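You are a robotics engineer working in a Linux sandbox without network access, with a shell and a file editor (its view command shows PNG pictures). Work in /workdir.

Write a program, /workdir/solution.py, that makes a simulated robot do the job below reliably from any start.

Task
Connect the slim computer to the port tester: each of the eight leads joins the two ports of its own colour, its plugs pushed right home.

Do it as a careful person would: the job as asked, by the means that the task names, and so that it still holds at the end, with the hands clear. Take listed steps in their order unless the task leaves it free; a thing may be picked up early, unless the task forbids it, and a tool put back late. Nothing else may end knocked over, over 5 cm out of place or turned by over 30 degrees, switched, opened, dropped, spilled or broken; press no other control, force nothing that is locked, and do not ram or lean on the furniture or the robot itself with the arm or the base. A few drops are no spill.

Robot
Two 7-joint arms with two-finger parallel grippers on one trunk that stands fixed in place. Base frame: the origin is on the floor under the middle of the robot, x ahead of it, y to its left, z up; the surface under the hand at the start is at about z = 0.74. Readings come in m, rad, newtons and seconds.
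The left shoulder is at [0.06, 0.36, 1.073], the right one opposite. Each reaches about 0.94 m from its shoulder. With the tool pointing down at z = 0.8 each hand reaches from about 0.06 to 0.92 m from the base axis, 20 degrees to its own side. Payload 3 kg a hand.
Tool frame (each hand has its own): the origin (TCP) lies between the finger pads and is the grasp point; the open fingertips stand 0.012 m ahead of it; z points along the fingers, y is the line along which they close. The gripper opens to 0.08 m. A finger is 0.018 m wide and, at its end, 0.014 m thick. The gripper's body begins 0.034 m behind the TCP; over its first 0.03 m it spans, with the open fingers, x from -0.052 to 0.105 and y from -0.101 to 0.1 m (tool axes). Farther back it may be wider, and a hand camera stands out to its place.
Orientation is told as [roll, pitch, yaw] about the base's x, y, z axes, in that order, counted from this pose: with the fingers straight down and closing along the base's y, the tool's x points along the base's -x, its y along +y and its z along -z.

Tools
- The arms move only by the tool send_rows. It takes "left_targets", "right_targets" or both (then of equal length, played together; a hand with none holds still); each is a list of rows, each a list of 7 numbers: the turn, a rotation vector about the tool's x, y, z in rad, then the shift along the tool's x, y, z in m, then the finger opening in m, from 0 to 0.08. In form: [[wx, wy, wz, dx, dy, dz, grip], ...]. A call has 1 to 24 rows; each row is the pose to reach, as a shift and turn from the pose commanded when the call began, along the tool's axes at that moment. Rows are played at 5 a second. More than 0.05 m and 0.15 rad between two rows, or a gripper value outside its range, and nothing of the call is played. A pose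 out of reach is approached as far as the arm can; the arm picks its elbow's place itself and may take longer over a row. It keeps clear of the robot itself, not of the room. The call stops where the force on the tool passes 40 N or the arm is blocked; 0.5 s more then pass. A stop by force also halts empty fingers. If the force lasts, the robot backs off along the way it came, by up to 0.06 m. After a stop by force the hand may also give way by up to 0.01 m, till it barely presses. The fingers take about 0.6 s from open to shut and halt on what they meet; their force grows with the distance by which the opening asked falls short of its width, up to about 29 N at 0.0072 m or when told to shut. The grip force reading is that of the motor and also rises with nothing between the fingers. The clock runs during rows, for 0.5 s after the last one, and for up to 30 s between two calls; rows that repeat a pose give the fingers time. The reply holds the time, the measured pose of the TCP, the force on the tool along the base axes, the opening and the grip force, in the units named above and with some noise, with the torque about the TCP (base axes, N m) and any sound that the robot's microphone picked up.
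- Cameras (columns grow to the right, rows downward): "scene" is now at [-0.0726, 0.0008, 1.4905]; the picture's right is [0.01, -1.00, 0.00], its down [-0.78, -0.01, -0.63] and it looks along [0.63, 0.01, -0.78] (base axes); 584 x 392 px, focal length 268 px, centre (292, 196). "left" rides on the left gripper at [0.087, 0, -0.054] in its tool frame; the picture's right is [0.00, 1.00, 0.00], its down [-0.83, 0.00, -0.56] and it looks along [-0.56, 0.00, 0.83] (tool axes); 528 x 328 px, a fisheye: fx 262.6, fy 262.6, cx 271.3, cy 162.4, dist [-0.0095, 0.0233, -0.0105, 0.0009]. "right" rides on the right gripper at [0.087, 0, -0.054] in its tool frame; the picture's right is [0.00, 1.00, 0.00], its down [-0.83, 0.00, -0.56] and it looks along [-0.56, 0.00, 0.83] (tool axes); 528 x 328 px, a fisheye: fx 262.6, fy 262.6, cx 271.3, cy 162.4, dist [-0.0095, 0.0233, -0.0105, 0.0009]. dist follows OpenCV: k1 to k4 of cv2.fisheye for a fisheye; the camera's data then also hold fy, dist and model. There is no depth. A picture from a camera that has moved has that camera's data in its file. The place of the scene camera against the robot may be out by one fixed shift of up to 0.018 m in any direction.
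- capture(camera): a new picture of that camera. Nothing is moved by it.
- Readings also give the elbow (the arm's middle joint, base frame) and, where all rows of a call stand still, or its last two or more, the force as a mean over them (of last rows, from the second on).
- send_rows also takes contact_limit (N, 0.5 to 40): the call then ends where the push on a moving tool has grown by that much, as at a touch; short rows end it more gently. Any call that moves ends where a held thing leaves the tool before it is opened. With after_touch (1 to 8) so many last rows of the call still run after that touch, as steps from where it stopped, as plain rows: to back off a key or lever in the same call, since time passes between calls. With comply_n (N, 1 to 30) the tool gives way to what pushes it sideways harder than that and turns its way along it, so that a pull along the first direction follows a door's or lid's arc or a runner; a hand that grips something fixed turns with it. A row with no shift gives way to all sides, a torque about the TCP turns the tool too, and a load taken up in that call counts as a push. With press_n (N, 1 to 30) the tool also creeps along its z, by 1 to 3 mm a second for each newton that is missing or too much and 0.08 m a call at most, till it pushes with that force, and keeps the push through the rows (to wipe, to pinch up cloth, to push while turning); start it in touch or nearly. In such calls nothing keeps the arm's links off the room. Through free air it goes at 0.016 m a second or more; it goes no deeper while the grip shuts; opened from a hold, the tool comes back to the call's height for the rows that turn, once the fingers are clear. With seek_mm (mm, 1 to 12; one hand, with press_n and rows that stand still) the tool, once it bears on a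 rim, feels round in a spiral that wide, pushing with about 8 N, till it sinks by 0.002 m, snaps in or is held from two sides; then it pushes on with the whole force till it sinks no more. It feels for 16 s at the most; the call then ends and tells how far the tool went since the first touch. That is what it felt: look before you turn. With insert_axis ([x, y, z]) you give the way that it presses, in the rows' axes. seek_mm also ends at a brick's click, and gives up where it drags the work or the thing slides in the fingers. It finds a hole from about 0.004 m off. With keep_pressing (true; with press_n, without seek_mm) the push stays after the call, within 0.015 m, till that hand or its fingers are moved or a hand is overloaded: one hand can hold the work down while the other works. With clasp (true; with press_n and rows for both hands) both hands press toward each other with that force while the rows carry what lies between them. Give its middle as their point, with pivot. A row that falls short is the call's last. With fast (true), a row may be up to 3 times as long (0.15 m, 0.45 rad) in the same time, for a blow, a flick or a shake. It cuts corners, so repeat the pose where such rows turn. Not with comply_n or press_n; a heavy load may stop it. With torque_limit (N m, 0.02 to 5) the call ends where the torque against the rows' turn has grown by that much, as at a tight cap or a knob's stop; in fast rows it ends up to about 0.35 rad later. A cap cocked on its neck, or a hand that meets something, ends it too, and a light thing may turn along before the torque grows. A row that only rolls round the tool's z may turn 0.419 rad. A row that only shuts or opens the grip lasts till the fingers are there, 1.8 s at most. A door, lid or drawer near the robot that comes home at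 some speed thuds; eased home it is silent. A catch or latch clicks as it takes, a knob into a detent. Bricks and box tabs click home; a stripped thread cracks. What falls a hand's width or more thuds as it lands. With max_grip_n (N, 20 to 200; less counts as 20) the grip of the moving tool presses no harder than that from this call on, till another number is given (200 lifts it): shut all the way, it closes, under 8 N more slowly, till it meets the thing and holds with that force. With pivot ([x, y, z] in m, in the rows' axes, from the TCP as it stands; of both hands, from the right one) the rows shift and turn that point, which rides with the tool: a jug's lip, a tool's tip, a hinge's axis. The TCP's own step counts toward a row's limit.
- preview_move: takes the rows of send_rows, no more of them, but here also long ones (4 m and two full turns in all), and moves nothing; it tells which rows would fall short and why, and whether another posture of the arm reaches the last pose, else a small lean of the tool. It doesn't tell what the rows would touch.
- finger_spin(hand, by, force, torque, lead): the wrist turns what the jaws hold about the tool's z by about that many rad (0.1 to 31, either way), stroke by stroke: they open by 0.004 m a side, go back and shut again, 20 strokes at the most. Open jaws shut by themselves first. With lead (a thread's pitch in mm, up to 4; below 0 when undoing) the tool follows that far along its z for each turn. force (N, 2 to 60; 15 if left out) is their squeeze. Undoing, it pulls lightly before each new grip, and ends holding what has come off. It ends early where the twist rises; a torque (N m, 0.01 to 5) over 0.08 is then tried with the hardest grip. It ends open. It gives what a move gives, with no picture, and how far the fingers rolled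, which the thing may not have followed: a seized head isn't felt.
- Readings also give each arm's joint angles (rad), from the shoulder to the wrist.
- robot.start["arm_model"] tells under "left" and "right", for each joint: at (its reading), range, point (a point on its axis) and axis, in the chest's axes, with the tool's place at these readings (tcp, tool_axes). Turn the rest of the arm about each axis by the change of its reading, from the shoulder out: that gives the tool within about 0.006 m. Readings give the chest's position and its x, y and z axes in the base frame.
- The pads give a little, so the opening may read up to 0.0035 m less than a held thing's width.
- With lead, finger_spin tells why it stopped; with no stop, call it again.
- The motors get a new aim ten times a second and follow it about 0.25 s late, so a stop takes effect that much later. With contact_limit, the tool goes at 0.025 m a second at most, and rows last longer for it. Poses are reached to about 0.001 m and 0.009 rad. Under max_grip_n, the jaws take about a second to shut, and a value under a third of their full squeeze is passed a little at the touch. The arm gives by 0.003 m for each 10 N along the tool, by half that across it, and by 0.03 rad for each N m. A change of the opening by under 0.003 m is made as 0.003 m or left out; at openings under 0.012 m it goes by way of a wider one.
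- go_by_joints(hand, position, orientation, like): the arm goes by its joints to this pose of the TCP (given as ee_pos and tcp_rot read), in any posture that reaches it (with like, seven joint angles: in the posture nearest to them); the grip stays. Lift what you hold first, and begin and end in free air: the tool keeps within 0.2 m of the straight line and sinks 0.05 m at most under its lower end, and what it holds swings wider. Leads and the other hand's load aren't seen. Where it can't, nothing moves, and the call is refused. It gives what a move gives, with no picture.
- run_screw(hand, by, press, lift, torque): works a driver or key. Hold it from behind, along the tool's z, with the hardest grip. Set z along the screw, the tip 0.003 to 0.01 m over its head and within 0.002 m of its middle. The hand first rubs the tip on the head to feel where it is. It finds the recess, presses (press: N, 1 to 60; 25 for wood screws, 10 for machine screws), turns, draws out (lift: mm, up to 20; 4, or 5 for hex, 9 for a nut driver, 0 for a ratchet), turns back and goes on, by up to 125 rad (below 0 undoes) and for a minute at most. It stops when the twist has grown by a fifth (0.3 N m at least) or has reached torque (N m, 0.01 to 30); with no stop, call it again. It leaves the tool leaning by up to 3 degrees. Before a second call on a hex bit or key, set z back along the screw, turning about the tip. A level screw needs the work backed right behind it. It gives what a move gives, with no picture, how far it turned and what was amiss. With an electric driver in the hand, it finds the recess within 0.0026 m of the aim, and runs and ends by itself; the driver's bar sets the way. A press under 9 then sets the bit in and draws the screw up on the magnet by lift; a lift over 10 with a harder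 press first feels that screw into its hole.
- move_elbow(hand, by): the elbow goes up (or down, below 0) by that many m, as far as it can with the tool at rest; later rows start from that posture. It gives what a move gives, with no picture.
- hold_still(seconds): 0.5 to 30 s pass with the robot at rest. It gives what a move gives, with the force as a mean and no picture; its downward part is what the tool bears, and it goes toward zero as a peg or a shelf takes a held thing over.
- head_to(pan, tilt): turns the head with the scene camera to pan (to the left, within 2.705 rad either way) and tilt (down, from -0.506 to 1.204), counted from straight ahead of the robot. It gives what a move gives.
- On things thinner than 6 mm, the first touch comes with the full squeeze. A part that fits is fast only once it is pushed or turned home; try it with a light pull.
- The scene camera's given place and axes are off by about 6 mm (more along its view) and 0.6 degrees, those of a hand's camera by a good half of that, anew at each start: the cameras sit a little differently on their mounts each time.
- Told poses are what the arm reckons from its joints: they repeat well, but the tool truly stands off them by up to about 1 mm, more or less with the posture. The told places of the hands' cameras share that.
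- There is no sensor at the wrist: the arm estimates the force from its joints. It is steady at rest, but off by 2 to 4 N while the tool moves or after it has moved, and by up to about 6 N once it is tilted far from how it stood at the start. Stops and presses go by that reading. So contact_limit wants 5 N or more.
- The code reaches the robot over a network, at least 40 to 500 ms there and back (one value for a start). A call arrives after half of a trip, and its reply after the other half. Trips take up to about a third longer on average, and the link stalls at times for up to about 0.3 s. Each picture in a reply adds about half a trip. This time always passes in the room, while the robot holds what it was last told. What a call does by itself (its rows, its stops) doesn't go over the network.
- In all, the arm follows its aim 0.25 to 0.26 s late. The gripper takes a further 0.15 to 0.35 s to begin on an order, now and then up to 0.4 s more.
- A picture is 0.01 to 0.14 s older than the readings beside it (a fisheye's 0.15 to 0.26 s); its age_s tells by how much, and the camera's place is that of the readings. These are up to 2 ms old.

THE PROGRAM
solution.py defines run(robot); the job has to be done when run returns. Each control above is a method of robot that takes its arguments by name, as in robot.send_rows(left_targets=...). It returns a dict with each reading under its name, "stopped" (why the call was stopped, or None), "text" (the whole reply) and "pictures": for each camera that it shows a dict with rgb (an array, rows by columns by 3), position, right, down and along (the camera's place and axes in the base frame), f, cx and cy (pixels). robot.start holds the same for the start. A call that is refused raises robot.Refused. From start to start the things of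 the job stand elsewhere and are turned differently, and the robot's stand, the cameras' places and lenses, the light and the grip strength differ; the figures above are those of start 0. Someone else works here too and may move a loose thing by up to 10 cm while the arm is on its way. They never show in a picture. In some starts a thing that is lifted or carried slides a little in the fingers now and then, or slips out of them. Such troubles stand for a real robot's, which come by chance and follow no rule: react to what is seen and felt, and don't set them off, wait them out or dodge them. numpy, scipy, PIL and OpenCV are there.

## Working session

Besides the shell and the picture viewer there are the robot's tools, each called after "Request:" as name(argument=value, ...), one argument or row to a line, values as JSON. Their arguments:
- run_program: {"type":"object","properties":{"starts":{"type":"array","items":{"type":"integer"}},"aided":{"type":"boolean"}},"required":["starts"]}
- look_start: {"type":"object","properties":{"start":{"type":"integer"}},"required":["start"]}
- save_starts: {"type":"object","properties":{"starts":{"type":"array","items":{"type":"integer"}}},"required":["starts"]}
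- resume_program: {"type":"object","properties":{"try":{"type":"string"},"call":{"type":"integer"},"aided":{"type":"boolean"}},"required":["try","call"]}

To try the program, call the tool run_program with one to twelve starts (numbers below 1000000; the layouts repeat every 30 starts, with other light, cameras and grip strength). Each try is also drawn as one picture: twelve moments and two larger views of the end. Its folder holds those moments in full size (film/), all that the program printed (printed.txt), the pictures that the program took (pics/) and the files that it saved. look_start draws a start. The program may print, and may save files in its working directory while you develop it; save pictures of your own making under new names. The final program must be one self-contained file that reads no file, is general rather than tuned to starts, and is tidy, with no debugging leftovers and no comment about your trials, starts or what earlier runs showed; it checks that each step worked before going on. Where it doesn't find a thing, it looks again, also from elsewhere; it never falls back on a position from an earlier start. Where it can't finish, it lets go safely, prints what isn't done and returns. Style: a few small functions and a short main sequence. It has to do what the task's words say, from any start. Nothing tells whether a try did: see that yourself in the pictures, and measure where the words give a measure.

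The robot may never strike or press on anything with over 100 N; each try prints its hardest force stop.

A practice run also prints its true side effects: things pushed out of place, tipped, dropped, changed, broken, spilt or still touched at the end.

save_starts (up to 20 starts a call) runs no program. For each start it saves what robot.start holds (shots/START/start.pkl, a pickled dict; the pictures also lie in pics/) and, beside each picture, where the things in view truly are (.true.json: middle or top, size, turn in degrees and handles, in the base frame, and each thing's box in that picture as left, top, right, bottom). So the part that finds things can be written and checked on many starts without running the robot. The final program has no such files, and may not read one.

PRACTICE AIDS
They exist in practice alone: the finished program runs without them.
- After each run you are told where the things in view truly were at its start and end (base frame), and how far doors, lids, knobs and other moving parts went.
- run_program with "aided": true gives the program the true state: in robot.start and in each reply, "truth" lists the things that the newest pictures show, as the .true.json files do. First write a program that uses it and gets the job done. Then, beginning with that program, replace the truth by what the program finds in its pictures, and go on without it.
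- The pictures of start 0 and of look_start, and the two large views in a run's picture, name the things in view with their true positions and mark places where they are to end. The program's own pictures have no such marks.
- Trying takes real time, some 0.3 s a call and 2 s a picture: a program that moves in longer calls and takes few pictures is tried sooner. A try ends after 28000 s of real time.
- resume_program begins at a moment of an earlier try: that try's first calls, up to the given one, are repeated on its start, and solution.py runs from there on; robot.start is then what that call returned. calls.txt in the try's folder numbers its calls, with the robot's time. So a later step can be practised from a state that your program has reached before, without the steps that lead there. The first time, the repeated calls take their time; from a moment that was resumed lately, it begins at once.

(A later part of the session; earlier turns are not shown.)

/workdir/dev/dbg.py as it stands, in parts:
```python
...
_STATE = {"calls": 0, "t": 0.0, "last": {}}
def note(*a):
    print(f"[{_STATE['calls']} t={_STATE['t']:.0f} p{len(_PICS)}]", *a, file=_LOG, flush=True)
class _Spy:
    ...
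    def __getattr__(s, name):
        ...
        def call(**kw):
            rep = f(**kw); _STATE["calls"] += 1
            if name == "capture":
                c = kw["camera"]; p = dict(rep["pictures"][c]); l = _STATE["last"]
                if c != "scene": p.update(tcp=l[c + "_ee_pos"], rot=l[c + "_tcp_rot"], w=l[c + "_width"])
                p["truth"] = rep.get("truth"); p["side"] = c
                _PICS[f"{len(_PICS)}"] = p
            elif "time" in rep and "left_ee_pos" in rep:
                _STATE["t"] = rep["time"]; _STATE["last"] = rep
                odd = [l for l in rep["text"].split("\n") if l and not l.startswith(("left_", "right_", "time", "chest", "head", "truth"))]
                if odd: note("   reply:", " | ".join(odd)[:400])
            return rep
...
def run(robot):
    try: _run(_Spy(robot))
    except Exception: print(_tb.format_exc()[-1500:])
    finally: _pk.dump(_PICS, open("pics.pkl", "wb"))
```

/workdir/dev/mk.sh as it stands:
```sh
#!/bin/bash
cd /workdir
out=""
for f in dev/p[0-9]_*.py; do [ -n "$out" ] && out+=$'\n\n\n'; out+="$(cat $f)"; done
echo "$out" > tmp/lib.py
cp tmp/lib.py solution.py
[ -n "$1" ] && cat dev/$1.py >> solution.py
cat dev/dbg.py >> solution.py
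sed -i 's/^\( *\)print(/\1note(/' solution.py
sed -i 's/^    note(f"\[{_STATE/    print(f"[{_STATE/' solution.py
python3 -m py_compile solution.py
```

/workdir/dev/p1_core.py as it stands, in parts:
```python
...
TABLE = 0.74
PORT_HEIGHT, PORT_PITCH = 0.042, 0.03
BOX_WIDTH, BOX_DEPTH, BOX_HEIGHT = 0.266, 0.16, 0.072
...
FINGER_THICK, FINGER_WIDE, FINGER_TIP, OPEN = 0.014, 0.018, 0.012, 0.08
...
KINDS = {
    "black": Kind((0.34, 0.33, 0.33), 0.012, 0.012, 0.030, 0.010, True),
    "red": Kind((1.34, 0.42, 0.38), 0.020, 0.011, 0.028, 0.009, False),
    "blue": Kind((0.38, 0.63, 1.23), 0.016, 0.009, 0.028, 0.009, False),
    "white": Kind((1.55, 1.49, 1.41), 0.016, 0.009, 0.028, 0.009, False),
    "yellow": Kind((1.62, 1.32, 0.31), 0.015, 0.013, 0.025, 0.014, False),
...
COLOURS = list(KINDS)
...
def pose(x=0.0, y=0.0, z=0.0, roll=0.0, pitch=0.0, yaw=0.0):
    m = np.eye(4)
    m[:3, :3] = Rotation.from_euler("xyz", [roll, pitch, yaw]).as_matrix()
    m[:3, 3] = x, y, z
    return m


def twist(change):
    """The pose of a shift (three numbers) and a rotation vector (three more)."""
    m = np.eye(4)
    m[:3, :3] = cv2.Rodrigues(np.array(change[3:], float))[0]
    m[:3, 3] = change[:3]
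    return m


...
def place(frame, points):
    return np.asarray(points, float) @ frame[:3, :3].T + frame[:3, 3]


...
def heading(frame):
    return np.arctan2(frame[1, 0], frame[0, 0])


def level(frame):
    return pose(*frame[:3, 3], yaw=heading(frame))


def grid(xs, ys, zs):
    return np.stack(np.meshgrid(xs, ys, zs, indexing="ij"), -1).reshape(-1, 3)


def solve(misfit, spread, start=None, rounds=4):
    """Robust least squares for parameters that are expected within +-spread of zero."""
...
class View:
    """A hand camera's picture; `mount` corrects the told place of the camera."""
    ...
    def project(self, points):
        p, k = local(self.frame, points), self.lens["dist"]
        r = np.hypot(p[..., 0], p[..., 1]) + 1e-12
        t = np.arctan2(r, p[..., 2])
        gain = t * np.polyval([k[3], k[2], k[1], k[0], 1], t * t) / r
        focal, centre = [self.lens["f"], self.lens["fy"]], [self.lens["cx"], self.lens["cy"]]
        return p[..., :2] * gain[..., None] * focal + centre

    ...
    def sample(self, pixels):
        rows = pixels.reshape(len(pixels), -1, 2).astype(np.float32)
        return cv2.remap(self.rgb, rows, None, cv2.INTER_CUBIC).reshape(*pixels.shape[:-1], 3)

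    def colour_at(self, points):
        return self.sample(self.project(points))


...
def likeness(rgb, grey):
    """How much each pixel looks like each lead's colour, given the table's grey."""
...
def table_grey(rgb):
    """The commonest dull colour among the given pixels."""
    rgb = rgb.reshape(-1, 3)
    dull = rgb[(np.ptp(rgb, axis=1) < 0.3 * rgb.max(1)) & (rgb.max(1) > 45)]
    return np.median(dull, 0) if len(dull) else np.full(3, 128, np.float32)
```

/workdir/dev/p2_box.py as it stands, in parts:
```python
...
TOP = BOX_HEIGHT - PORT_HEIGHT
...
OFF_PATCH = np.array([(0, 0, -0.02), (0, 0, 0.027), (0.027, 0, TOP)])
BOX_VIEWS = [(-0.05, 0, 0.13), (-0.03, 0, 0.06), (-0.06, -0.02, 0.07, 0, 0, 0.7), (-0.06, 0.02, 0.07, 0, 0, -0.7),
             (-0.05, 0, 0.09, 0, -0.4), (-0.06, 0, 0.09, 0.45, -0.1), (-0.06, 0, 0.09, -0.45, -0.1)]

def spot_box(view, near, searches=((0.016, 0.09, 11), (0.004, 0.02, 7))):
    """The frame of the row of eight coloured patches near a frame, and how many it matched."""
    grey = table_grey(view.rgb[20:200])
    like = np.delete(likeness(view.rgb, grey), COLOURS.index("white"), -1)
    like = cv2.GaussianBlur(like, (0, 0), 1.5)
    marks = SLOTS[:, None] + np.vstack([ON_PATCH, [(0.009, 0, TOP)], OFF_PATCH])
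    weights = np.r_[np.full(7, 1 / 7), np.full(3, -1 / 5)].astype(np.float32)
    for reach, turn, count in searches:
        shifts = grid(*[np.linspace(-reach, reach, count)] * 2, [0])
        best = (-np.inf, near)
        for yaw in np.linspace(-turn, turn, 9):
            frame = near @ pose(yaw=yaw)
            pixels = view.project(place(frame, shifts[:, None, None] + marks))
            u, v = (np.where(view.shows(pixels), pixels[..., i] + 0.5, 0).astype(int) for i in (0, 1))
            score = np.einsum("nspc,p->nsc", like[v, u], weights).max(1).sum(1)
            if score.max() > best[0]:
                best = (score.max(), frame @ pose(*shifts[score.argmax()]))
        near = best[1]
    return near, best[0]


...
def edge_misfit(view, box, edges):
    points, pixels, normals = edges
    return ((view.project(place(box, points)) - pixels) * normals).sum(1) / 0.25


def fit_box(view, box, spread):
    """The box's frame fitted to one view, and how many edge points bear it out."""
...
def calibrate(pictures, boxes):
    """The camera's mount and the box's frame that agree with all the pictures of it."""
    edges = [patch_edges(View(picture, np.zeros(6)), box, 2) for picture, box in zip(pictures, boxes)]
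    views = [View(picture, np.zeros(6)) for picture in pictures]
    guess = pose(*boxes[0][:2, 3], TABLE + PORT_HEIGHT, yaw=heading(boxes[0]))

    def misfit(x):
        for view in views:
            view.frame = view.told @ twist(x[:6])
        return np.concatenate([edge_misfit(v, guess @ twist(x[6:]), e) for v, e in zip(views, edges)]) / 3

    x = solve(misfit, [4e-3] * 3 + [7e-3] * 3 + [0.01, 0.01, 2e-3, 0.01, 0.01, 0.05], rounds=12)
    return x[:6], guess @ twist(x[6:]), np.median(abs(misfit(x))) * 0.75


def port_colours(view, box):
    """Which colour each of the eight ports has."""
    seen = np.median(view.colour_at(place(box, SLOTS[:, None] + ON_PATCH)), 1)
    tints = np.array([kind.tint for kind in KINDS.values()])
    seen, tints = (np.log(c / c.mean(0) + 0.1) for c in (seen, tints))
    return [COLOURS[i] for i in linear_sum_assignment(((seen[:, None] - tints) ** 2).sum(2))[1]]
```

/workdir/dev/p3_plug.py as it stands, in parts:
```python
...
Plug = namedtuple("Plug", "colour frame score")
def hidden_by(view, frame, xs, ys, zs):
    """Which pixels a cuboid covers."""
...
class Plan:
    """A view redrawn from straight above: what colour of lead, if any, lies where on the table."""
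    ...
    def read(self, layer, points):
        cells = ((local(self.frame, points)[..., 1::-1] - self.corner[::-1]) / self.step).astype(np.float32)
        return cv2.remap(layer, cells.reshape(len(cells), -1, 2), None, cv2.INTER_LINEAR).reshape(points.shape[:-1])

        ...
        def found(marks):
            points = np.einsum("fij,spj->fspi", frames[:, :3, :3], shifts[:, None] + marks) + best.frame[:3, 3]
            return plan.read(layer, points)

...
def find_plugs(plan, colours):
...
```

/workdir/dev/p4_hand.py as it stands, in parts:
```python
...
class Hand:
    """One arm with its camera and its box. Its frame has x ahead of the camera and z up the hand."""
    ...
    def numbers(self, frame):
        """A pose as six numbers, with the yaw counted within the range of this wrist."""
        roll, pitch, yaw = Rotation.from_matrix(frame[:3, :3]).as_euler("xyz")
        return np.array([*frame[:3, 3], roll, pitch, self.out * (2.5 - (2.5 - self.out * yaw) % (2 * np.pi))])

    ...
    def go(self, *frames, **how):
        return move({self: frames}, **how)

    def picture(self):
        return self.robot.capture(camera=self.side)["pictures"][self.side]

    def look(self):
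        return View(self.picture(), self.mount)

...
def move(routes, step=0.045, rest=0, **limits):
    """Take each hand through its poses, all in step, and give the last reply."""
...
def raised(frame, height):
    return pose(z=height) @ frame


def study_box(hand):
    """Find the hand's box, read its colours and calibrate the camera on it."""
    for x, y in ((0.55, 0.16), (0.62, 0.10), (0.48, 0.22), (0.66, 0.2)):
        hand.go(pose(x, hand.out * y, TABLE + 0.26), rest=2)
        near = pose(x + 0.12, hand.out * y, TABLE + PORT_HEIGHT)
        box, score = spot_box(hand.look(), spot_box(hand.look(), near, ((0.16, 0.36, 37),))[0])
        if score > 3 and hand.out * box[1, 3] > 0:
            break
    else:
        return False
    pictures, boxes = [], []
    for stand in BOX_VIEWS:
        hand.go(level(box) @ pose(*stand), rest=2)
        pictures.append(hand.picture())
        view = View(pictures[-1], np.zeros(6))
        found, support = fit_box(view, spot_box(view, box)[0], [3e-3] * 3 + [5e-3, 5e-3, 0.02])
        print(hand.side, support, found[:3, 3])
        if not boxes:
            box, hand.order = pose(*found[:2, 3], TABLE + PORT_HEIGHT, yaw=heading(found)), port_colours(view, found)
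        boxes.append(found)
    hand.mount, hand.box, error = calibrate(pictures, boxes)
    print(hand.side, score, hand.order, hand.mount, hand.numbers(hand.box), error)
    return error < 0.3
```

View /workdir/tmp/a.png

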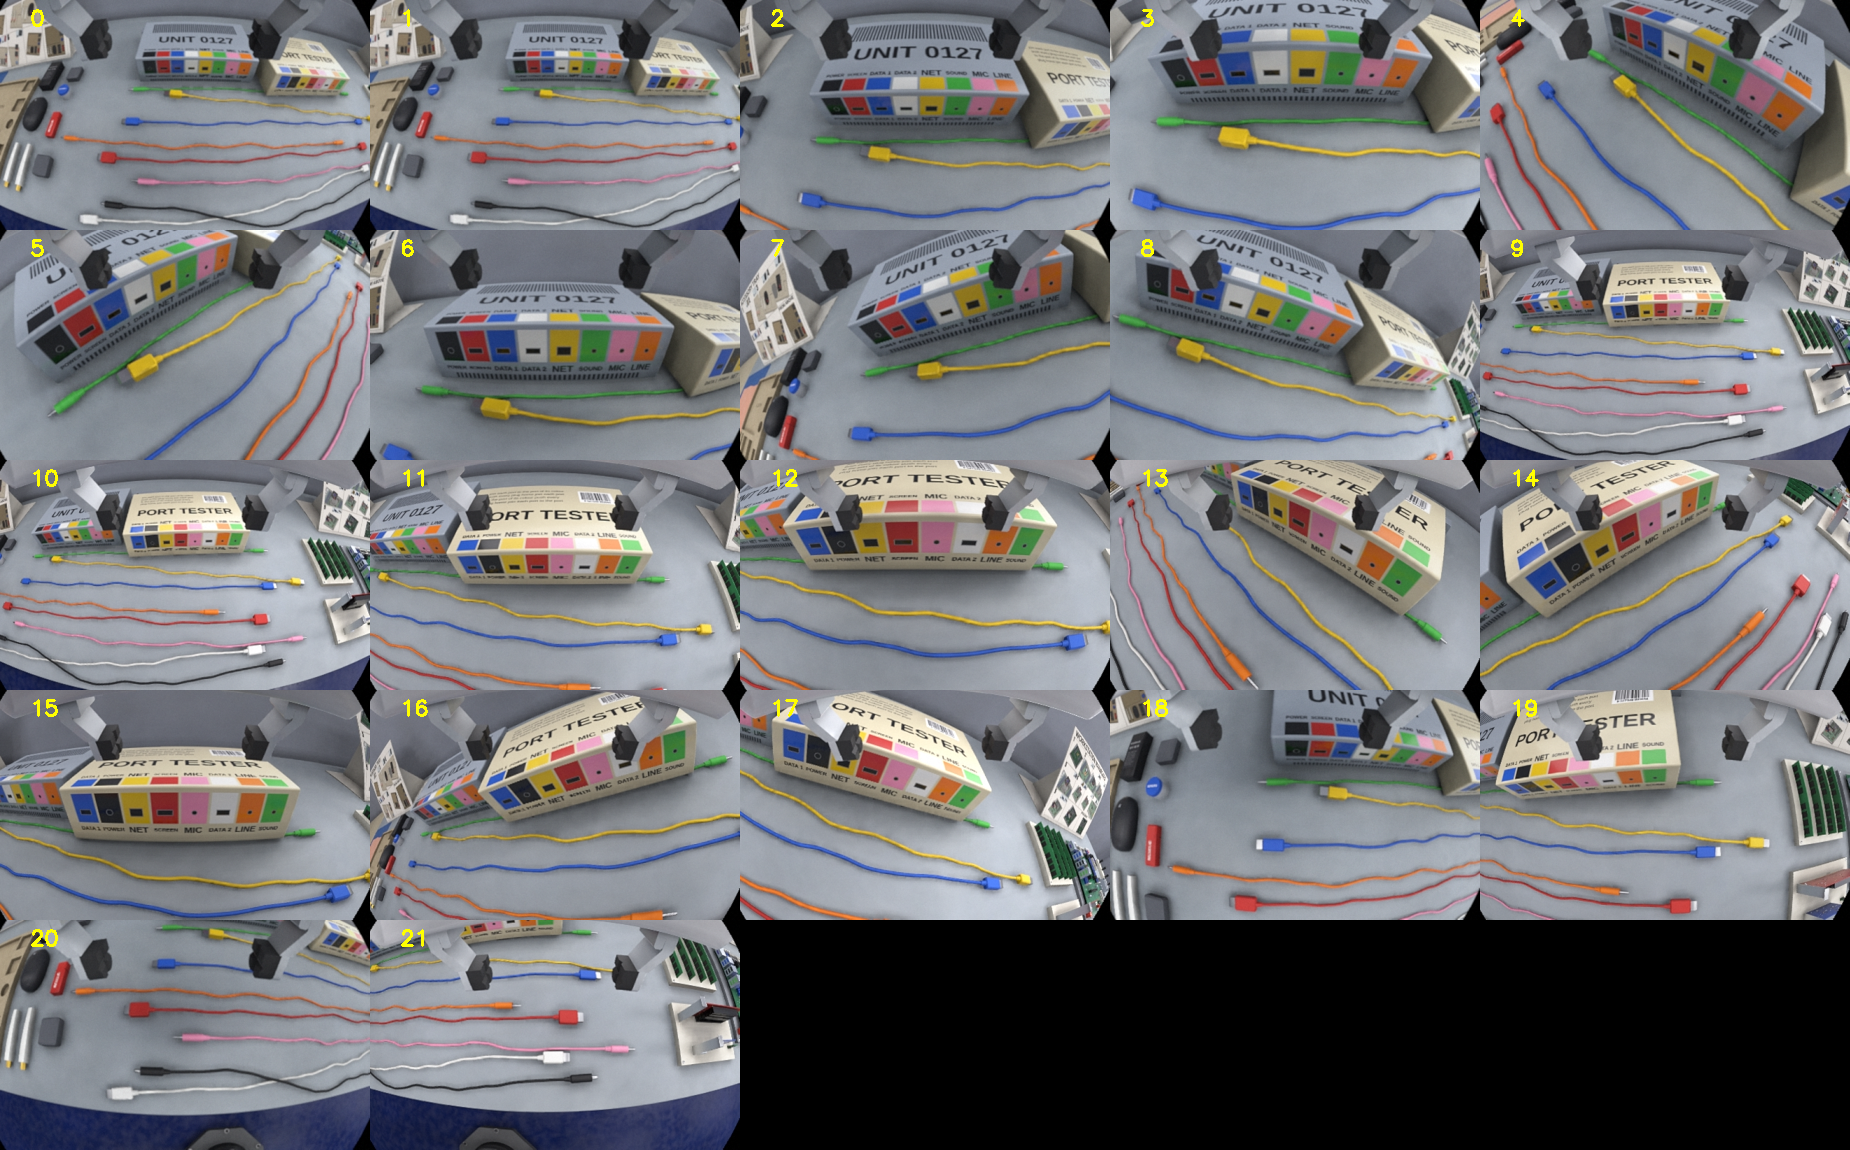

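```bash
cd /workdir; sed -i 's/"chest", "head", "truth"))/"chest", "head", "truth", "left j", "right j"))/' dev/dbg.py
cat >> dev/p3_plug.py <<'E'


def plug_corners(kind):
    if kind.round:
        section = [(np.cos(a), np.sin(a)) for a in np.arange(16) * np.pi / 8]
    else:
        section = [(y * a, z * b) for y in (-1, 1) for z in (-1, 1) for a, b in ((1, 0.8), (0.88, 1))]
    return np.array([(x, y * kind.width / 2, z * kind.height / 2) for x in (0, -kind.body) for y, z in section])


def plug_edges(view, plug, reach):
    """Points on the outline of a plug's body (its frame), with the pixel and the normal seen for each."""
    kind = KINDS[plug.colour]
    corners = plug_corners(kind)
    flat = view.project(place(plug.frame, corners))
    ring = cv2.convexHull(np.float32(flat), returnPoints=False)[:, 0]
    ring = np.r_[ring, ring[0]]
    lengths = np.r_[0, np.linalg.norm(np.diff(flat[ring], axis=0), axis=1).cumsum()]
    marks = np.arange(0.5, 64) / 64 * lengths[-1]
    points = np.stack([np.interp(marks, lengths, corners[ring, i]) for i in range(3)], 1)
    along = np.diff(flat[ring], axis=0)[np.searchsorted(lengths, marks) - 1]
    normals = along[:, ::-1] * (1, -1) / np.linalg.norm(along, axis=1, keepdims=True)
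    pixels = view.project(place(plug.frame, points))
    normals *= np.sign(((pixels - flat.mean(0)) * normals).sum(1))[:, None]
    profile = view.sample(pixels[:, None] + np.linspace(-reach, reach, 25)[:, None] * normals[:, None])
    around = view.colour_at(place(plug.frame, grid(np.linspace(-0.06, 0.03, 12), np.linspace(-0.05, 0.05, 12), [0])))
    like = likeness(profile, table_grey(around))[..., COLOURS.index(plug.colour)]
    like = np.clip(like / max(np.median(like[:, :6].max(1)), 0.4), 0, 1)
    offset = (np.maximum.accumulate(like[:, ::-1], 1).mean(1) - 0.5) * 2 * reach
    good = (abs(offset) < 0.8 * reach) & ((points[:, 0] > 1e-4 - kind.body) | (abs(points[:, 1]) > 0.0045))
    return points[good], (pixels + offset[:, None] * normals)[good], normals[good]


def fit_plug(views, plug):
    """The plug fitted to its outline in several views; its score is the share of the outline found."""
    spread = [3e-3, 3e-3, 2e-3, 1e-4 if KINDS[plug.colour].round else 0.08, 0.06, 0.1, 0.5]
    guess, change = plug.frame, np.zeros(7)
    for reach in (8, 6, 4, 3):
        edges = [plug_edges(view, plug, reach) for view in views]

        def misfit(x):
            return np.concatenate([edge_misfit(v, guess @ twist(x[:6]), e) + 4 * x[6] for v, e in zip(views, edges)]) / reach

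        change = solve(misfit, spread, change, rounds=3)
        plug = Plug(plug.colour, guess @ twist(change[:6]), (abs(misfit(change)) < 1.5).sum() / 64 / len(views))
    return plug
E
python3 - <<'E'
s=open('/workdir/dev/p4_hand.py').read()
a=s.index('def study_box')
s=s[:a]+'''def locate_box(view, near):
    """The box's frame from a rough one, which may be a port's pitch out."""
    fits = [fit_box(view, near @ pose(y=slots * PORT_PITCH), LOOSE_BOX) for slots in (-1, 0, 1)]
    return max(fits, key=lambda fit: fit[1])


def study_box(hand):
    """Find the hand's box, read its colours and calibrate the camera on it."""
    for x, y in ((0.55, 0.16), (0.62, 0.10), (0.48, 0.22), (0.66, 0.2)):
        hand.go(pose(x, hand.out * y, TABLE + 0.26), rest=2)
        box, score = spot_box(hand.look(), pose(x + 0.12, hand.out * y, TABLE + PORT_HEIGHT), wide=True)
        if score > 3 and hand.out * box[1, 3] > 0:
            break
    else:
        return False
    pictures, boxes = [], []
    for stand in BOX_VIEWS:
        hand.go(level(box) @ pose(*stand), rest=2)
        pictures.append(hand.picture())
        view = View(pictures[-1], np.zeros(6))
        if boxes:
            boxes.append(fit_box(view, spot_box(view, boxes[0])[0], LOOSE_BOX)[0])
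        else:
            boxes.append(locate_box(view, spot_box(view, box)[0])[0])
            box = pose(*boxes[0][:2, 3], TABLE + PORT_HEIGHT, yaw=heading(boxes[0]))
            hand.order = port_colours(view, boxes[0])
    hand.mount, hand.box, error = calibrate(pictures, boxes)
    print(hand.side, score, "".join(c[:3] for c in hand.order), hand.mount, hand.numbers(hand.box), error)
    return error < 0.3
'''
open('/workdir/dev/p4_hand.py','w').write(s)
s=open('/workdir/dev/p2_box.py').read()
s=s.replace('def spot_box(view, near, searches=((0.016, 0.09, 11), (0.004, 0.02, 7))):','def spot_box(view, near, wide=False):').replace("in searches:","in [(0.16, 0.36, 37)] * wide + [(0.016, 0.09, 11), (0.004, 0.02, 7)]:")
s=s.replace("BOX_VIEWS =","LOOSE_BOX = [3e-3, 3e-3, 3e-3, 5e-3, 5e-3, 0.02]\nBOX_VIEWS =").replace("[4e-3] * 3 + [7e-3] * 3 + [0.01, 0.01, 2e-3, 0.01, 0.01, 0.05]","[4e-3, 4e-3, 8e-3] + [7e-3] * 3 + [0.01, 0.01, 3e-3, 0.01, 0.02, 0.05]")
open('/workdir/dev/p2_box.py','w').write(s)
E
cat > dev/p5_work.py <<'E'
def table_plan(hand, view, hands, frame, xs, ys, step):
    """A plan of the table from a view, leaving out what the boxes and the fingers cover."""
    hidden = np.zeros(view.rgb.shape[:2], bool)
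    for box in (other.box for other in hands):
        hidden |= hidden_by(view, box, [-0.002, BOX_DEPTH], np.linspace(-1, 1, 5) * BOX_WIDTH / 2, [0.003 - PORT_HEIGHT, TOP])
    for side in (1, -1):
        span = side * (hand.width / 2 + np.array([-0.002, FINGER_THICK + 0.003]))
        hidden |= hidden_by(view, hand.tool, [-0.011, 0.011], span, [-FINGER_TIP - 0.002, 0.01])
        hidden |= hidden_by(view, hand.tool, [-0.011, 0.011], span + side * 0.012, [0.006, 0.04])
    return Plan(view, frame, xs, ys, step, hidden)


def survey(lookers, hands):
    """The plugs that lie on the table, best first, with the plans that they were seen in."""
    middle = (hands[0].box[:3, 3] + hands[1].box[:3, 3]) / 2
    plugs = []
    for back in (0.03, 0.19):
        spots = {hand: pose(middle[0] - back, middle[1] + hand.out * 0.25, TABLE + 0.17, pitch=0.35) for hand in lookers}
        move({hand: [spot] for hand, spot in spots.items()}, rest=2)
        for hand in lookers:
            frame = pose(*hand.tool[:2, 3], TABLE + 0.007)
            plan = table_plan(hand, hand.look(), hands, frame, (-0.17, 0.14), (-0.3, 0.3), 0.001)
            plugs += find_plugs(plan, COLOURS)
    kept = []
    for plug in sorted(plugs, key=lambda plug: -plug.score):
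        if all(np.linalg.norm(plug.frame[:3, 3] - other.frame[:3, 3]) > 0.03 for other in kept if other.colour == plug.colour):
            kept.append(plug)
    return kept


def examine(hand, hands, plug):
    """Look at a plug from close by, from two sides."""
    views = []
    for side in (-1, 1):
        hand.go(pose(*plug.frame[:2, 3], TABLE + 0.07, yaw=heading(plug.frame)) @ pose(-0.01, side * 0.035), rest=2)
        views.append(hand.look())
        frame = pose(*plug.frame[:2, 3], TABLE + 0.007, yaw=heading(plug.frame))
        plan = table_plan(hand, views[-1], hands, frame, (-0.085, 0.03), (-0.07, 0.07), 0.0007)
        seen = find_plugs(plan, [plug.colour])
        if not seen:
            return None
        plug = max(seen, key=lambda other: other.score)
    return fit_plug(views, plug)
E
cat > dev/e2.py <<'E'


def run(robot):
    hands = [Hand(robot, side) for side in ("left", "right")]
    move({h: [pose(0.5, h.out * 0.36, TABLE + 0.28)] for h in hands})
    for h in hands:
        study_box(h)
        h.go(pose(0.5, h.out * 0.36, TABLE + 0.28))
    _pk.dump({h.side: (h.mount, h.box, h.order) for h in hands}, open("state.pkl", "wb"))
    plugs = survey(hands, hands)
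    for p in plugs: print(p.colour, hands[0].numbers(p.frame)[[0,1,5]], round(p.score, 2))
    rec = []
    for h in hands:
        for c in COLOURS:
            q = [p for p in plugs if p.colour == c and p.frame[1, 3] * h.out > 0]
            if not q: continue
            h.grip = 0.06
            h.go(pose(*q[0].frame[:2, 3], TABLE + 0.13, yaw=heading(q[0].frame)))
            f = examine(h, hands, q[0])
            rec.append((h.side, len(_PICS), q[0].colour, q[0].frame))
            if f: print(h.side, c, h.numbers(f.frame), f.score)
            else: print(h.side, c, "not seen")
            h.go(raised(h.aim, 0.06))
    _pk.dump(rec, open("rec.pkl", "wb"))
E
dev/mk.sh e2
```

```text
(no output)
```

Request:
run_program(
  starts=[31,34,38],
  aided=true,
)

```text
start 31: the program ran to its end; ended at 157 s after 135 calls; force stops 0; side effects: none; picture: runs/010_start31/film.png
truly, at the start (base frame, m): black test lead middle [0.495, 0.061, 0.743]; black test plug middle [0.48, 0.363, 0.746], turned 1.0 degrees; black test plug middle [0.505, -0.241, 0.746], turned -176.0 degrees; red test lead middle [0.56, 0.169, 0.742]; red test plug middle [0.548, 0.471, 0.745], turned 2.0 degrees; red test plug middle [0.572, -0.134, 0.745], turned -178.0 degrees; blue test lead middle [0.672, 0.026, 0.742]; blue test plug middle [0.667, 0.328, 0.744], turned 1.0 degrees; blue test plug middle [0.677, -0.277, 0.744], turned -179.0 degrees; white test lead middle [0.515, 0.132, 0.745]; white test plug middle [0.498, 0.432, 0.744], turned 1.0 degrees; white test plug middle [0.594, -0.151, 0.751], turned -151.0 degrees; yellow test lead middle [0.604, -0.022, 0.742]; yellow test plug middle [0.602, 0.282, 0.746], turned 0.0 degrees; yellow test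 plug middle [0.605, -0.326, 0.746], turned -180.0 degrees; green test lead middle [0.737, 0.115, 0.742]
truly, at the end (base frame, m): black test lead middle [0.495, 0.061, 0.743]; black test plug middle [0.48, 0.363, 0.746], turned 1.0 degrees; black test plug middle [0.505, -0.241, 0.746], turned -176.0 degrees; red test lead middle [0.56, 0.169, 0.742]; red test plug middle [0.548, 0.471, 0.745], turned 2.0 degrees; red test plug middle [0.572, -0.134, 0.745], turned -178.0 degrees; blue test lead middle [0.672, 0.026, 0.742]; blue test plug middle [0.667, 0.328, 0.744], turned 1.0 degrees; blue test plug middle [0.677, -0.277, 0.744], turned -179.0 degrees; white test lead middle [0.515, 0.132, 0.745]; white test plug middle [0.498, 0.432, 0.744], turned 1.0 degrees; white test plug middle [0.594, -0.151, 0.751], turned -151.0 degrees; yellow test lead middle [0.604, -0.022, 0.742]; yellow test plug middle [0.602, 0.282, 0.746], turned 0.0 degrees; yellow test plug middle [0.605, -0.326, 0.746], turned -180.0 degrees; green test lead middle [0.737, 0.114, 0.742]
pink [0.529  0.2835 1.6   ] 1.5
black [ 0.5057 -0.2552 -1.5432] 1.5
black [0.4804 0.3785 1.57  ] 1.5
orange [ 0.6331 -0.1631 -1.5732] 1.5
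orange [0.6331 0.4673 1.57  ] 1.49
blue [ 0.6773 -0.2896 -1.5732] 1.49
blue [0.6672 0.3413 1.57  ] 1.48
green [ 0.7024 -0.1991 -1.6232] 1.48
pink [ 0.5525 -0.3447 -1.5132] 1.47
red [0.547  0.4845 1.6   ] 1.46
yellow [ 0.6048 -0.3374 -1.5932] 1.46
white [0.4983 0.4455 1.57  ] 1.46
yellow [0.6012 0.2913 1.57  ] 1.45
white [ 0.6006 -0.1641 -1.1432] 1.42
green [0.7752 0.4277 1.43  ] 1.39
white [ 0.5962 -0.4048  1.66  ] 1.36
red [ 0.5725 -0.1466 -1.4832] 1.17
black [ 0.5304  0.5178 -3.1432] 1.12
black [ 0.7978 -0.4468 -0.0832] 1.09
black [ 0.661  -0.4414 -3.1732] 1.08
black [0.8242 0.5263 0.    ] 1.01
white [ 0.6561 -0.4172  1.43  ] 0.99
black [ 0.7161 -0.4425 -0.0532] 0.96
white [ 0.7942 -0.4169  1.77  ] 0.95
white [ 0.4967 -0.4161 -3.0032] 0.92
black [ 0.5     0.053  -1.4532] 0.92
red [ 0.684   0.5495 -0.2232] 0.88
white [ 0.6615 -0.4665 -1.2532] 0.87
left black [0.4798 0.3781 0.744  0.0003 0.0116 1.5926] 0.8515625
left red [0.5471 0.4841 0.7442 0.0051 0.0685 1.6132] 0.8203125
left blue [0.6669 0.3414 0.7428 0.003  0.1058 1.5814] 0.828125
left white [0.4979 0.4448 0.7454 0.0642 0.057  1.5929] 0.59375
left yellow [0.6017 0.2904 0.7463 0.0044 0.0568 1.5789] 0.8359375
left green not seen
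left pink [ 0.5286  0.2852  0.7445 -0.0002 -0.0047  1.6076] 0.84375
left orange [ 0.6327  0.4687  0.7446 -0.     -0.0011  1.5737] 0.84375
right black [ 0.5066 -0.2557  0.7444  0.0009  0.0282 -1.5091] 0.84375
right red [ 0.5722 -0.1463  0.7456 -0.0044  0.0807 -1.5478] 0.6484375
right blue [ 0.6784 -0.2913  0.7418  0.0044  0.0972 -1.5517] 0.8515625
right white [ 0.6015 -0.1656  0.7495  0.1481  0.0703 -1.1088] 0.5703125
right yellow [ 0.6053 -0.3352  0.7463  0.0289  0.0792 -1.5618] 0.8515625
right green [ 0.7025 -0.1993  0.7448  0.      0.0008 -1.6772] 0.8515625
right pink [ 0.5521 -0.3459  0.7453  0.0001  0.0023 -1.5351] 0.84375
right orange [ 0.6327 -0.1635  0.7447  0.0001  0.0022 -1.5713] 0.84375

start 34: the program ran to its end; ended at 145 s after 131 calls; force stops 1, the hardest at 70 N; side effects: none; picture: runs/010_start34/film.png
truly, at the start (base frame, m): black test lead middle [0.348, 0.062, 0.743]; black test plug middle [0.386, 0.362, 0.746], turned -5.0 degrees; black test plug middle [0.324, -0.24, 0.746], turned 174.0 degrees; red test lead middle [0.419, 0.159, 0.742]; red test plug middle [0.403, 0.461, 0.745], turned 3.0 degrees; red test plug middle [0.435, -0.143, 0.745], turned -177.0 degrees; blue test lead middle [0.533, 0.063, 0.743]; blue test plug middle [0.523, 0.363, 0.744], turned 0.0 degrees; blue test plug middle [0.532, -0.238, 0.744], turned -179.0 degrees; white test lead middle [0.365, 0.166, 0.742]; white test plug middle [0.362, 0.468, 0.744], turned 0.0 degrees; white test plug middle [0.367, -0.136, 0.744], turned -179.0 degrees; yellow test lead middle [0.463, 0.03, 0.742]; yellow test plug middle [0.463, 0.333, 0.746], turned 0.0 degrees; yellow test plug middle [0.463, -0.274, 0.746], turned -180.0 degrees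; green test lead middle [0.547, 0.177, 0.742]
truly, at the end (base frame, m): black test lead middle [0.348, 0.062, 0.743]; black test plug middle [0.386, 0.362, 0.746], turned -5.0 degrees; black test plug middle [0.324, -0.24, 0.746], turned 174.0 degrees; red test lead middle [0.419, 0.159, 0.742]; red test plug middle [0.403, 0.461, 0.745], turned 3.0 degrees; red test plug middle [0.435, -0.143, 0.745], turned -177.0 degrees; blue test lead middle [0.533, 0.063, 0.743]; blue test plug middle [0.523, 0.363, 0.744], turned 0.0 degrees; blue test plug middle [0.532, -0.238, 0.744], turned -179.0 degrees; white test lead middle [0.365, 0.166, 0.742]; white test plug middle [0.362, 0.468, 0.744], turned 0.0 degrees; white test plug middle [0.367, -0.136, 0.744], turned -179.0 degrees; yellow test lead middle [0.463, 0.03, 0.742]; yellow test plug middle [0.463, 0.333, 0.746], turned 0.0 degrees; yellow test plug middle [0.463, -0.274, 0.746], turned -180.0 degrees; green test lead middle [0.547, 0.177, 0.742]
pink [0.5343 0.2874 1.6   ] 1.5
pink [ 0.5094 -0.3408 -1.6232] 1.5
black [0.3867 0.3767 1.46  ] 1.5
black [ 0.3226 -0.2542 -1.7132] 1.5
orange [0.5925 0.3173 1.66  ] 1.5
blue [0.5227 0.3759 1.57  ] 1.5
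red [0.4026 0.4732 1.57  ] 1.5
green [0.5571 0.4909 1.54  ] 1.5
red [ 0.4348 -0.1573 -1.5432] 1.49
yellow [0.4631 0.3419 1.54  ] 1.49
blue [ 0.532  -0.2513 -1.5432] 1.49
white [0.3607 0.4822 1.57  ] 1.47
yellow [ 0.4622 -0.2853 -1.5632] 1.46
green [ 0.5375 -0.1378 -1.6032] 1.46
white [ 0.3661 -0.1548 -1.6032] 1.43
white [ 0.3467  0.604  -3.1932] 1.25
pink [ 0.5086  0.0421 -2.0032] 1.14
black [0.4147 0.5172 0.    ] 1.12
white [ 0.4456 -0.4033  1.57  ] 1.12
black [ 0.6465 -0.4429 -0.0532] 1.1
white [ 0.5054 -0.4168  1.46  ] 1.1
black [ 0.5134 -0.4425 -3.0832] 1.09
white [ 0.4401  0.6013 -0.1132] 1.08
black [ 0.5864 -0.4417 -3.1432] 1.04
black [ 0.6736  0.5244 -0.0832] 1.03
pink [ 0.509  -0.1569  1.63  ] 1.03
pink [ 0.5045 -0.2133 -1.7732] 1.01
pink [ 0.5128 -0.2592 -1.4532] 1.0
pink [0.536  0.1001 1.23  ] 1.0
white [ 0.3462 -0.4175 -2.9432] 0.97
white [ 0.4064 -0.4161 -0.1432] 0.92
black [0.3659 0.2048 1.2   ] 0.88
red [ 0.5332  0.5475 -0.2532] 0.88
white [ 0.6445 -0.4167  1.72  ] 0.87
pink [0.5311 0.1453 1.6   ] 0.86
white [ 0.4076  0.5979 -0.2532] 0.84
left black [0.3874 0.3776 0.7436 0.0005 0.011  1.4822] 0.8515625
left red [ 0.4027  0.4739  0.7442 -0.0157  0.0862  1.6171] 0.859375
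left blue [0.5234 0.376  0.7434 0.0086 0.0801 1.5691] 0.8125
left white [0.3616 0.4803 0.7451 0.0252 0.0004 1.595 ] 0.703125
left yellow [0.4627 0.3427 0.7459 0.0201 0.0556 1.5707] 0.8359375
left green [0.558  0.4931 0.744  0.     0.0013 1.5426] 0.8515625
left pink [ 0.5338  0.2888  0.7438 -0.0001 -0.0031  1.6356] 0.8515625
left orange [0.5908 0.3121 0.7525 0.0006 0.0147 1.6463] 0.8359375
right black [ 0.3234 -0.2553  0.7436  0.0001  0.0027 -1.6745] 0.8671875
right red [ 0.4358 -0.1568  0.7441  0.0081  0.1415 -1.5263] 0.8046875
right blue [ 0.5325 -0.2515  0.7437 -0.004   0.1341 -1.5462] 0.8125
right white [ 0.3675 -0.1528  0.7463  0.0583 -0.0203 -1.561 ] 0.5859375
right yellow [ 0.4639 -0.2832  0.7468 -0.0163  0.0642 -1.5703] 0.859375
right green [ 0.538  -0.1389  0.7446 -0.0002  0.0283 -1.5785] 0.84375
right pink [ 0.51   -0.3406  0.7446  0.0002  0.005  -1.6148] 0.859375

start 38: the program ran to its end; ended at 192 s after 137 calls; force stops 3, the hardest at 48 N; side effects: none; picture: runs/010_start38/film.png
truly, at the start (base frame, m): black test lead middle [0.496, 0.045, 0.744]; black test plug middle [0.493, 0.346, 0.746], turned 6.0 degrees; black test plug middle [0.487, -0.254, 0.746], turned -175.0 degrees; red test lead middle [0.562, 0.148, 0.742]; red test plug middle [0.538, 0.449, 0.745], turned 5.0 degrees; red test plug middle [0.586, -0.154, 0.745], turned -175.0 degrees; blue test lead middle [0.666, 0.108, 0.742]; blue test plug middle [0.678, 0.411, 0.744], turned -2.0 degrees; blue test plug middle [0.654, -0.194, 0.744], turned 178.0 degrees; white test lead middle [0.498, 0.123, 0.743]; white test plug middle [0.48, 0.421, 0.744], turned -3.0 degrees; white test plug middle [0.509, -0.177, 0.744], turned 175.0 degrees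; yellow test lead middle [0.694, -0.041, 0.743]; yellow test plug middle [0.727, 0.259, 0.746], turned -12.0 degrees; yellow test plug middle [0.664, -0.343, 0.746], turned 174.0 degrees; green test lead middle [0.701, 0.174, 0.743]
truly, at the end (base frame, m): black test lead middle [0.496, 0.045, 0.744]; black test plug middle [0.493, 0.346, 0.746], turned 6.0 degrees; black test plug middle [0.487, -0.254, 0.746], turned -175.0 degrees; red test lead middle [0.562, 0.148, 0.742]; red test plug middle [0.538, 0.449, 0.745], turned 5.0 degrees; red test plug middle [0.586, -0.154, 0.745], turned -175.0 degrees; blue test lead middle [0.666, 0.108, 0.742]; blue test plug middle [0.678, 0.411, 0.744], turned -2.0 degrees; blue test plug middle [0.654, -0.194, 0.744], turned 178.0 degrees; white test lead middle [0.498, 0.123, 0.743]; white test plug middle [0.48, 0.421, 0.744], turned -3.0 degrees; white test plug middle [0.509, -0.177, 0.744], turned 175.0 degrees; yellow test lead middle [0.694, -0.041, 0.743]; yellow test plug middle [0.727, 0.259, 0.746], turned -12.0 degrees; yellow test plug middle [0.664, -0.343, 0.746], turned 174.0 degrees; green test lead middle [0.701, 0.174, 0.743]
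green [0.7218 0.4856 1.57  ] 1.5
black [0.4923 0.3613 1.66  ] 1.5
pink [0.5183 0.3376 1.77  ] 1.5
black [ 0.4895 -0.2677 -1.5132] 1.5
pink [ 0.5624 -0.2907 -1.5132] 1.5
orange [ 0.714  -0.2264 -1.5732] 1.5
orange [0.7104 0.4024 1.43  ] 1.5
red [0.5387 0.4639 1.63  ] 1.49
blue [0.6792 0.4246 1.54  ] 1.49
green [ 0.7009 -0.1364 -1.5132] 1.49
red [ 0.5878 -0.1674 -1.5132] 1.48
blue [ 0.6542 -0.2074 -1.6232] 1.47
yellow [ 0.6647 -0.3548 -1.6532] 1.46
yellow [0.7304 0.2686 1.31  ] 1.46
white [0.4805 0.4384 1.57  ] 1.44
white [ 0.5081 -0.1946 -1.6232] 1.42
white [ 0.5001  0.6071 -3.1932] 1.24
white [ 0.5946  0.6057 -0.06  ] 1.13
white [ 0.596  -0.4045  1.69  ] 1.12
black [ 0.7915 -0.4448 -0.0832] 1.11
black [ 0.6615 -0.4464 -2.9632] 1.09
black [ 0.738  -0.443  -3.1732] 1.08
white [ 0.6553 -0.4174  1.46  ] 1.04
black [0.8269 0.5286 0.    ] 1.03
black [0.5676 0.5194 0.    ] 1.03
orange [0.697  0.1769 1.83  ] 0.96
white [ 0.4973 -0.417  -2.9932] 0.94
white [ 0.5628 -0.4142 -0.0832] 0.91
black [0.4913 0.2213 1.6   ] 0.9
white [ 0.7974 -0.4235  1.63  ] 0.84
red [ 0.6806  0.5504 -0.2532] 0.83
white [ 0.56    0.6013 -0.2532] 0.82
black [ 0.7942  0.5219 -1.4832] 0.81
left black [0.4923 0.3618 0.7443 0.0003 0.0202 1.6623] 0.828125
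left red [ 0.5376  0.4629  0.7454 -0.0117  0.0499  1.6399] 0.859375
left blue [ 0.6793  0.4246  0.7441 -0.0085  0.0774  1.5225] 0.8515625
left white [ 0.481   0.4347  0.7459 -0.0486  0.0593  1.5153] 0.625
left yellow [0.7298 0.2689 0.7473 0.0582 0.0562 1.3608] 0.8515625
left green [0.7207 0.4861 0.7454 0.0001 0.0029 1.582 ] 0.8515625
left pink [ 0.5178  0.3377  0.7454 -0.0001 -0.0036  1.8222] 0.8515625
left orange [ 0.7098  0.4021  0.7456 -0.0002 -0.0086  1.4553] 0.8515625
right black [ 0.4895 -0.2691  0.7442  0.0006  0.0216 -1.4916] 0.828125
right red [ 0.5878 -0.1673  0.7443  0.0119  0.1434 -1.4929] 0.796875
right blue [ 0.6544 -0.2073  0.7435  0.0058  0.1136 -1.6095] 0.828125
right white [ 0.5081 -0.1921  0.7479  0.2131 -0.0258 -1.6608] 0.6328125
right yellow [ 0.6646 -0.3524  0.7463  0.037   0.0769 -1.6733] 0.8515625
right green [ 0.7006 -0.1365  0.7455  0.0005  0.0292 -1.5687] 0.84375
right pink [ 0.5621 -0.291   0.7452  0.0004  0.011  -1.5375] 0.8515625
right orange [ 0.7142 -0.2274  0.7456  0.0001  0.0104 -1.5665] 0.84375
```

```bash
cd /workdir; sed -i '/^sed -i/d' dev/mk.sh; python3 - <<'E'
s=open('dev/dbg.py').read()
s=s.replace('def note(*a):\n    print(','_print = print\ndef note(*a):\n    _print(').replace("except Exception: print(","except Exception: _print(")+"print = note\n"
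open('dev/dbg.py','w').write(s)
E
for s in 31 34 38; do cut -c1-250 runs/010_start$s/log.txt; done
cat > dev/t_fit.py <<'E'
import pickle,time,sys,subprocess
exec(open('tmp/lib.py').read())
np.set_printoptions(precision=4,suppress=True,linewidth=170)
run=sys.argv[1]; P=pickle.load(open(f'runs/{run}/pics.pkl','rb')); S=pickle.load(open(f'runs/{run}/state.pkl','rb')); R=pickle.load(open(f'runs/{run}/rec.pkl','rb'))
ims=[]; last=0
for side,n,c,fr in R:
    if n-last<2: last=n; continue
    last=n
    if len(sys.argv)>2 and c not in sys.argv[2:]: continue
    views=[View(P[str(i)],S[side][0]) for i in (n-2,n-1)]
    pl=Plan(views[1],pose(*fr[:2,3],TABLE+.007,yaw=heading(fr)),(-.085,.03),(-.07,.07),.0007,np.zeros((328,528),bool))
    q=find_plugs(pl,[c])
    if not q: continue
    p=fit_plug(views,max(q,key=lambda p:p.score))
    print(side,c,p.frame[:3,3],Rotation.from_matrix(p.frame[:3,:3]).as_euler('xyz'),round(p.score,2))
    for v in views:
        m=v.project(place(p.frame,[-.012,0,0])); K=4; o=np.round(m-(36,42)).astype(int)
        im=cv2.resize(v.rgb[o[1]:o[1]+84,o[0]:o[0]+72].astype(np.uint8),None,fx=K,fy=K,interpolation=cv2.INTER_CUBIC)
        if im.shape[:2]!=(84*K,72*K): continue
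        T=lambda uv:np.int32(np.round((uv-o+.5)*K-.5))
        cv2.polylines(im,[cv2.convexHull(T(v.project(place(p.frame,plug_corners(KINDS[c])))))],True,(0,255,255),1)
        for u in T(plug_edges(v,p,3)[1]): cv2.circle(im,tuple(map(int,u)),1,(255,0,255),-1)
        ims.append(im[::-1,::-1])
while len(ims)%6: ims.append(ims[0]*0)
cv2.imwrite('tmp/a.png',np.vstack([np.hstack(ims[i:i+6]) for i in range(0,len(ims),6)])[...,::-1])
E
python3 dev/t_fit.py 010_start38 red white blue yellow black >/dev/null
```

```text
[17 t=22 p8] left 4.398948 blaredbluwhiyelgrepinora [ 0.     -0.0018  0.0003 -0.0047 -0.0038  0.0004] [0.7557 0.2106 0.7852 0.0007 0.0117 0.1438] 0.2003194940742948
[34 t=45 p16] right 3.9559124 blublayelredpinwhioragre [ 0.0001 -0.001   0.0017  0.0003 -0.0013 -0.0024] [ 0.7731 -0.0799  0.7815  0.0005  0.0011  0.0019] 0.162722800533638
[17 t=21 p8] left 4.611874 blaredbluwhiyelgrepinora [ 0.003  -0.0004  0.011  -0.002  -0.0002 -0.0001] [ 0.6231  0.2198  0.781  -0.0045 -0.0013  0.0006] 0.15107471607292294
[34 t=42 p16] right 5.066635 blublayelredpinwhioragre [ 0.0006  0.003  -0.0063  0.002  -0.0008 -0.0028] [ 0.5995 -0.0781  0.786   0.      0.0264  0.0567] 0.13519480246119867
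[85 t=99 p34]    reply: stops so far: 1, the hardest at 70 N | stopped in row 4 (left hand): the force on the tool passed its limit at 70 N (the readings are from after the stop); the commanded pose is now the measured one
[87 t=100 p35]    reply: stops so far: 1, the hardest at 70 N
[89 t=102 p36]    reply: stops so far: 1, the hardest at 70 N
[90 t=106 p36]    reply: stops so far: 1, the hardest at 70 N
[91 t=107 p36]    reply: stops so far: 1, the hardest at 70 N
[93 t=108 p37]    reply: stops so far: 1, the hardest at 70 N
[95 t=110 p38]    reply: stops so far: 1, the hardest at 70 N
[96 t=111 p38]    reply: stops so far: 1, the hardest at 70 N
[97 t=112 p38]    reply: stops so far: 1, the hardest at 70 N
[99 t=114 p39]    reply: stops so far: 1, the hardest at 70 N
[101 t=115 p40]    reply: stops so far: 1, the hardest at 70 N
[102 t=116 p40]    reply: stops so far: 1, the hardest at 70 N
[103 t=118 p40]    reply: stops so far: 1, the hardest at 70 N
[105 t=119 p41]    reply: stops so far: 1, the hardest at 70 N
[107 t=120 p42]    reply: stops so far: 1, the hardest at 70 N
[108 t=122 p42]    reply: stops so far: 1, the hardest at 70 N
[109 t=124 p42]    reply: stops so far: 1, the hardest at 70 N
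[111 t=125 p43]    reply: stops so far: 1, the hardest at 70 N
[113 t=126 p44]    reply: stops so far: 1, the hardest at 70 N
[114 t=128 p44]    reply: stops so far: 1, the hardest at 70 N
[115 t=130 p44]    reply: stops so far: 1, the hardest at 70 N
[117 t=131 p45]    reply: stops so far: 1, the hardest at 70 N
[119 t=132 p46]    reply: stops so far: 1, the hardest at 70 N
[120 t=134 p46]    reply: stops so far: 1, the hardest at 70 N
[121 t=137 p46]    reply: stops so far: 1, the hardest at 70 N
[123 t=138 p47]    reply: stops so far: 1, the hardest at 70 N
[125 t=139 p48]    reply: stops so far: 1, the hardest at 70 N
[126 t=141 p48]    reply: stops so far: 1, the hardest at 70 N
[127 t=142 p48]    reply: stops so far: 1, the hardest at 70 N
[129 t=144 p49]    reply: stops so far: 1, the hardest at 70 N
[131 t=145 p50]    reply: stops so far: 1, the hardest at 70 N
[17 t=26 p8] left 4.2541037 blaredbluwhiyelgrepinora [ 0.0017  0.0003  0.0048  0.0007 -0.0063  0.0061] [0.7586 0.2261 0.7821 0.0028 0.0003 0.0515] 0.14788111837996412
[34 t=53 p16] right 3.681475 blublayelredpinwhioragre [ 0.0009  0.0019  0.0028 -0.0026  0.0035 -0.0034] [ 0.7574 -0.0811  0.7823 -0.0011 -0.0032  0.0791] 0.11447880700977327
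[67 t=102 p28]    reply: stops so far: 1, the hardest at 45 N | stopped in row 4 (left hand): the force on the tool passed its limit at 45 N (the readings are from after the stop); the commanded pose is now the measured one
[69 t=105 p29]    reply: stops so far: 1, the hardest at 45 N
[71 t=106 p30]    reply: stops so far: 1, the hardest at 45 N
[72 t=109 p30]    reply: stops so far: 1, the hardest at 45 N
[73 t=112 p30]    reply: stops so far: 1, the hardest at 45 N
[75 t=114 p31]    reply: stops so far: 1, the hardest at 45 N
[77 t=116 p32]    reply: stops so far: 1, the hardest at 45 N
[78 t=117 p32]    reply: stops so far: 1, the hardest at 45 N
[79 t=119 p32]    reply: stops so far: 1, the hardest at 45 N
[81 t=121 p33]    reply: stops so far: 1, the hardest at 45 N
[83 t=123 p34]    reply: stops so far: 1, the hardest at 45 N
[84 t=125 p34]    reply: stops so far: 1, the hardest at 45 N
[85 t=127 p34]    reply: stops so far: 1, the hardest at 45 N
[87 t=129 p35]    reply: stops so far: 1, the hardest at 45 N
[89 t=131 p36]    reply: stops so far: 1, the hardest at 45 N
[90 t=134 p36]    reply: stops so far: 1, the hardest at 45 N
[91 t=136 p36]    reply: stops so far: 1, the hardest at 45 N
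[93 t=138 p37]    reply: stops so far: 1, the hardest at 45 N
[95 t=140 p38]    reply: stops so far: 1, the hardest at 45 N
[96 t=141 p38]    reply: stops so far: 1, the hardest at 45 N
[97 t=143 p38]    reply: stops so far: 1, the hardest at 45 N
[99 t=145 p39]    reply: stops so far: 1, the hardest at 45 N
[101 t=147 p40]    reply: stops so far: 1, the hardest at 45 N
[102 t=149 p40]    reply: stops so far: 1, the hardest at 45 N
[103 t=150 p40]    reply: stops so far: 1, the hardest at 45 N
[105 t=152 p41]    reply: stops so far: 1, the hardest at 45 N
[107 t=154 p42]    reply: stops so far: 1, the hardest at 45 N
[108 t=156 p42]    reply: stops so far: 1, the hardest at 45 N
[109 t=158 p42]    reply: stops so far: 1, the hardest at 45 N
[111 t=160 p43]    reply: stops so far: 1, the hardest at 45 N
[113 t=162 p44]    reply: stops so far: 1, the hardest at 45 N
[114 t=164 p44]    reply: stops so far: 1, the hardest at 45 N
[115 t=165 p44]    reply: stops so far: 1, the hardest at 45 N
[117 t=168 p45]    reply: stops so far: 1, the hardest at 45 N
[119 t=170 p46]    reply: stops so far: 1, the hardest at 45 N
[120 t=172 p46]    reply: stops so far: 1, the hardest at 45 N
[121 t=173 p46]    reply: stops so far: 1, the hardest at 45 N
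[123 t=175 p47]    reply: stops so far: 2, the hardest at 48 N | stopped in row 4 (right hand): the force on the tool passed its limit at 48 N (the readings are from after the stop); the commanded pose is now the measured one
[125 t=177 p48]    reply: stops so far: 2, the hardest at 48 N
[126 t=179 p48]    reply: stops so far: 2, the hardest at 48 N
[127 t=181 p48]    reply: stops so far: 2, the hardest at 48 N
[129 t=183 p49]    reply: stops so far: 2, the hardest at 48 N
[131 t=185 p50]    reply: stops so far: 2, the hardest at 48 N
[132 t=186 p50]    reply: stops so far: 2, the hardest at 48 N
[133 t=188 p50]    reply: stops so far: 2, the hardest at 48 N
[135 t=190 p51]    reply: stops so far: 3, the hardest at 48 N | stopped in row 3 (right hand): the force on the tool passed its limit at 40 N (the readings are from after the stop); the commanded pose is now the measured one
[137 t=192 p52]    reply: stops so far: 3, the hardest at 48 N
```

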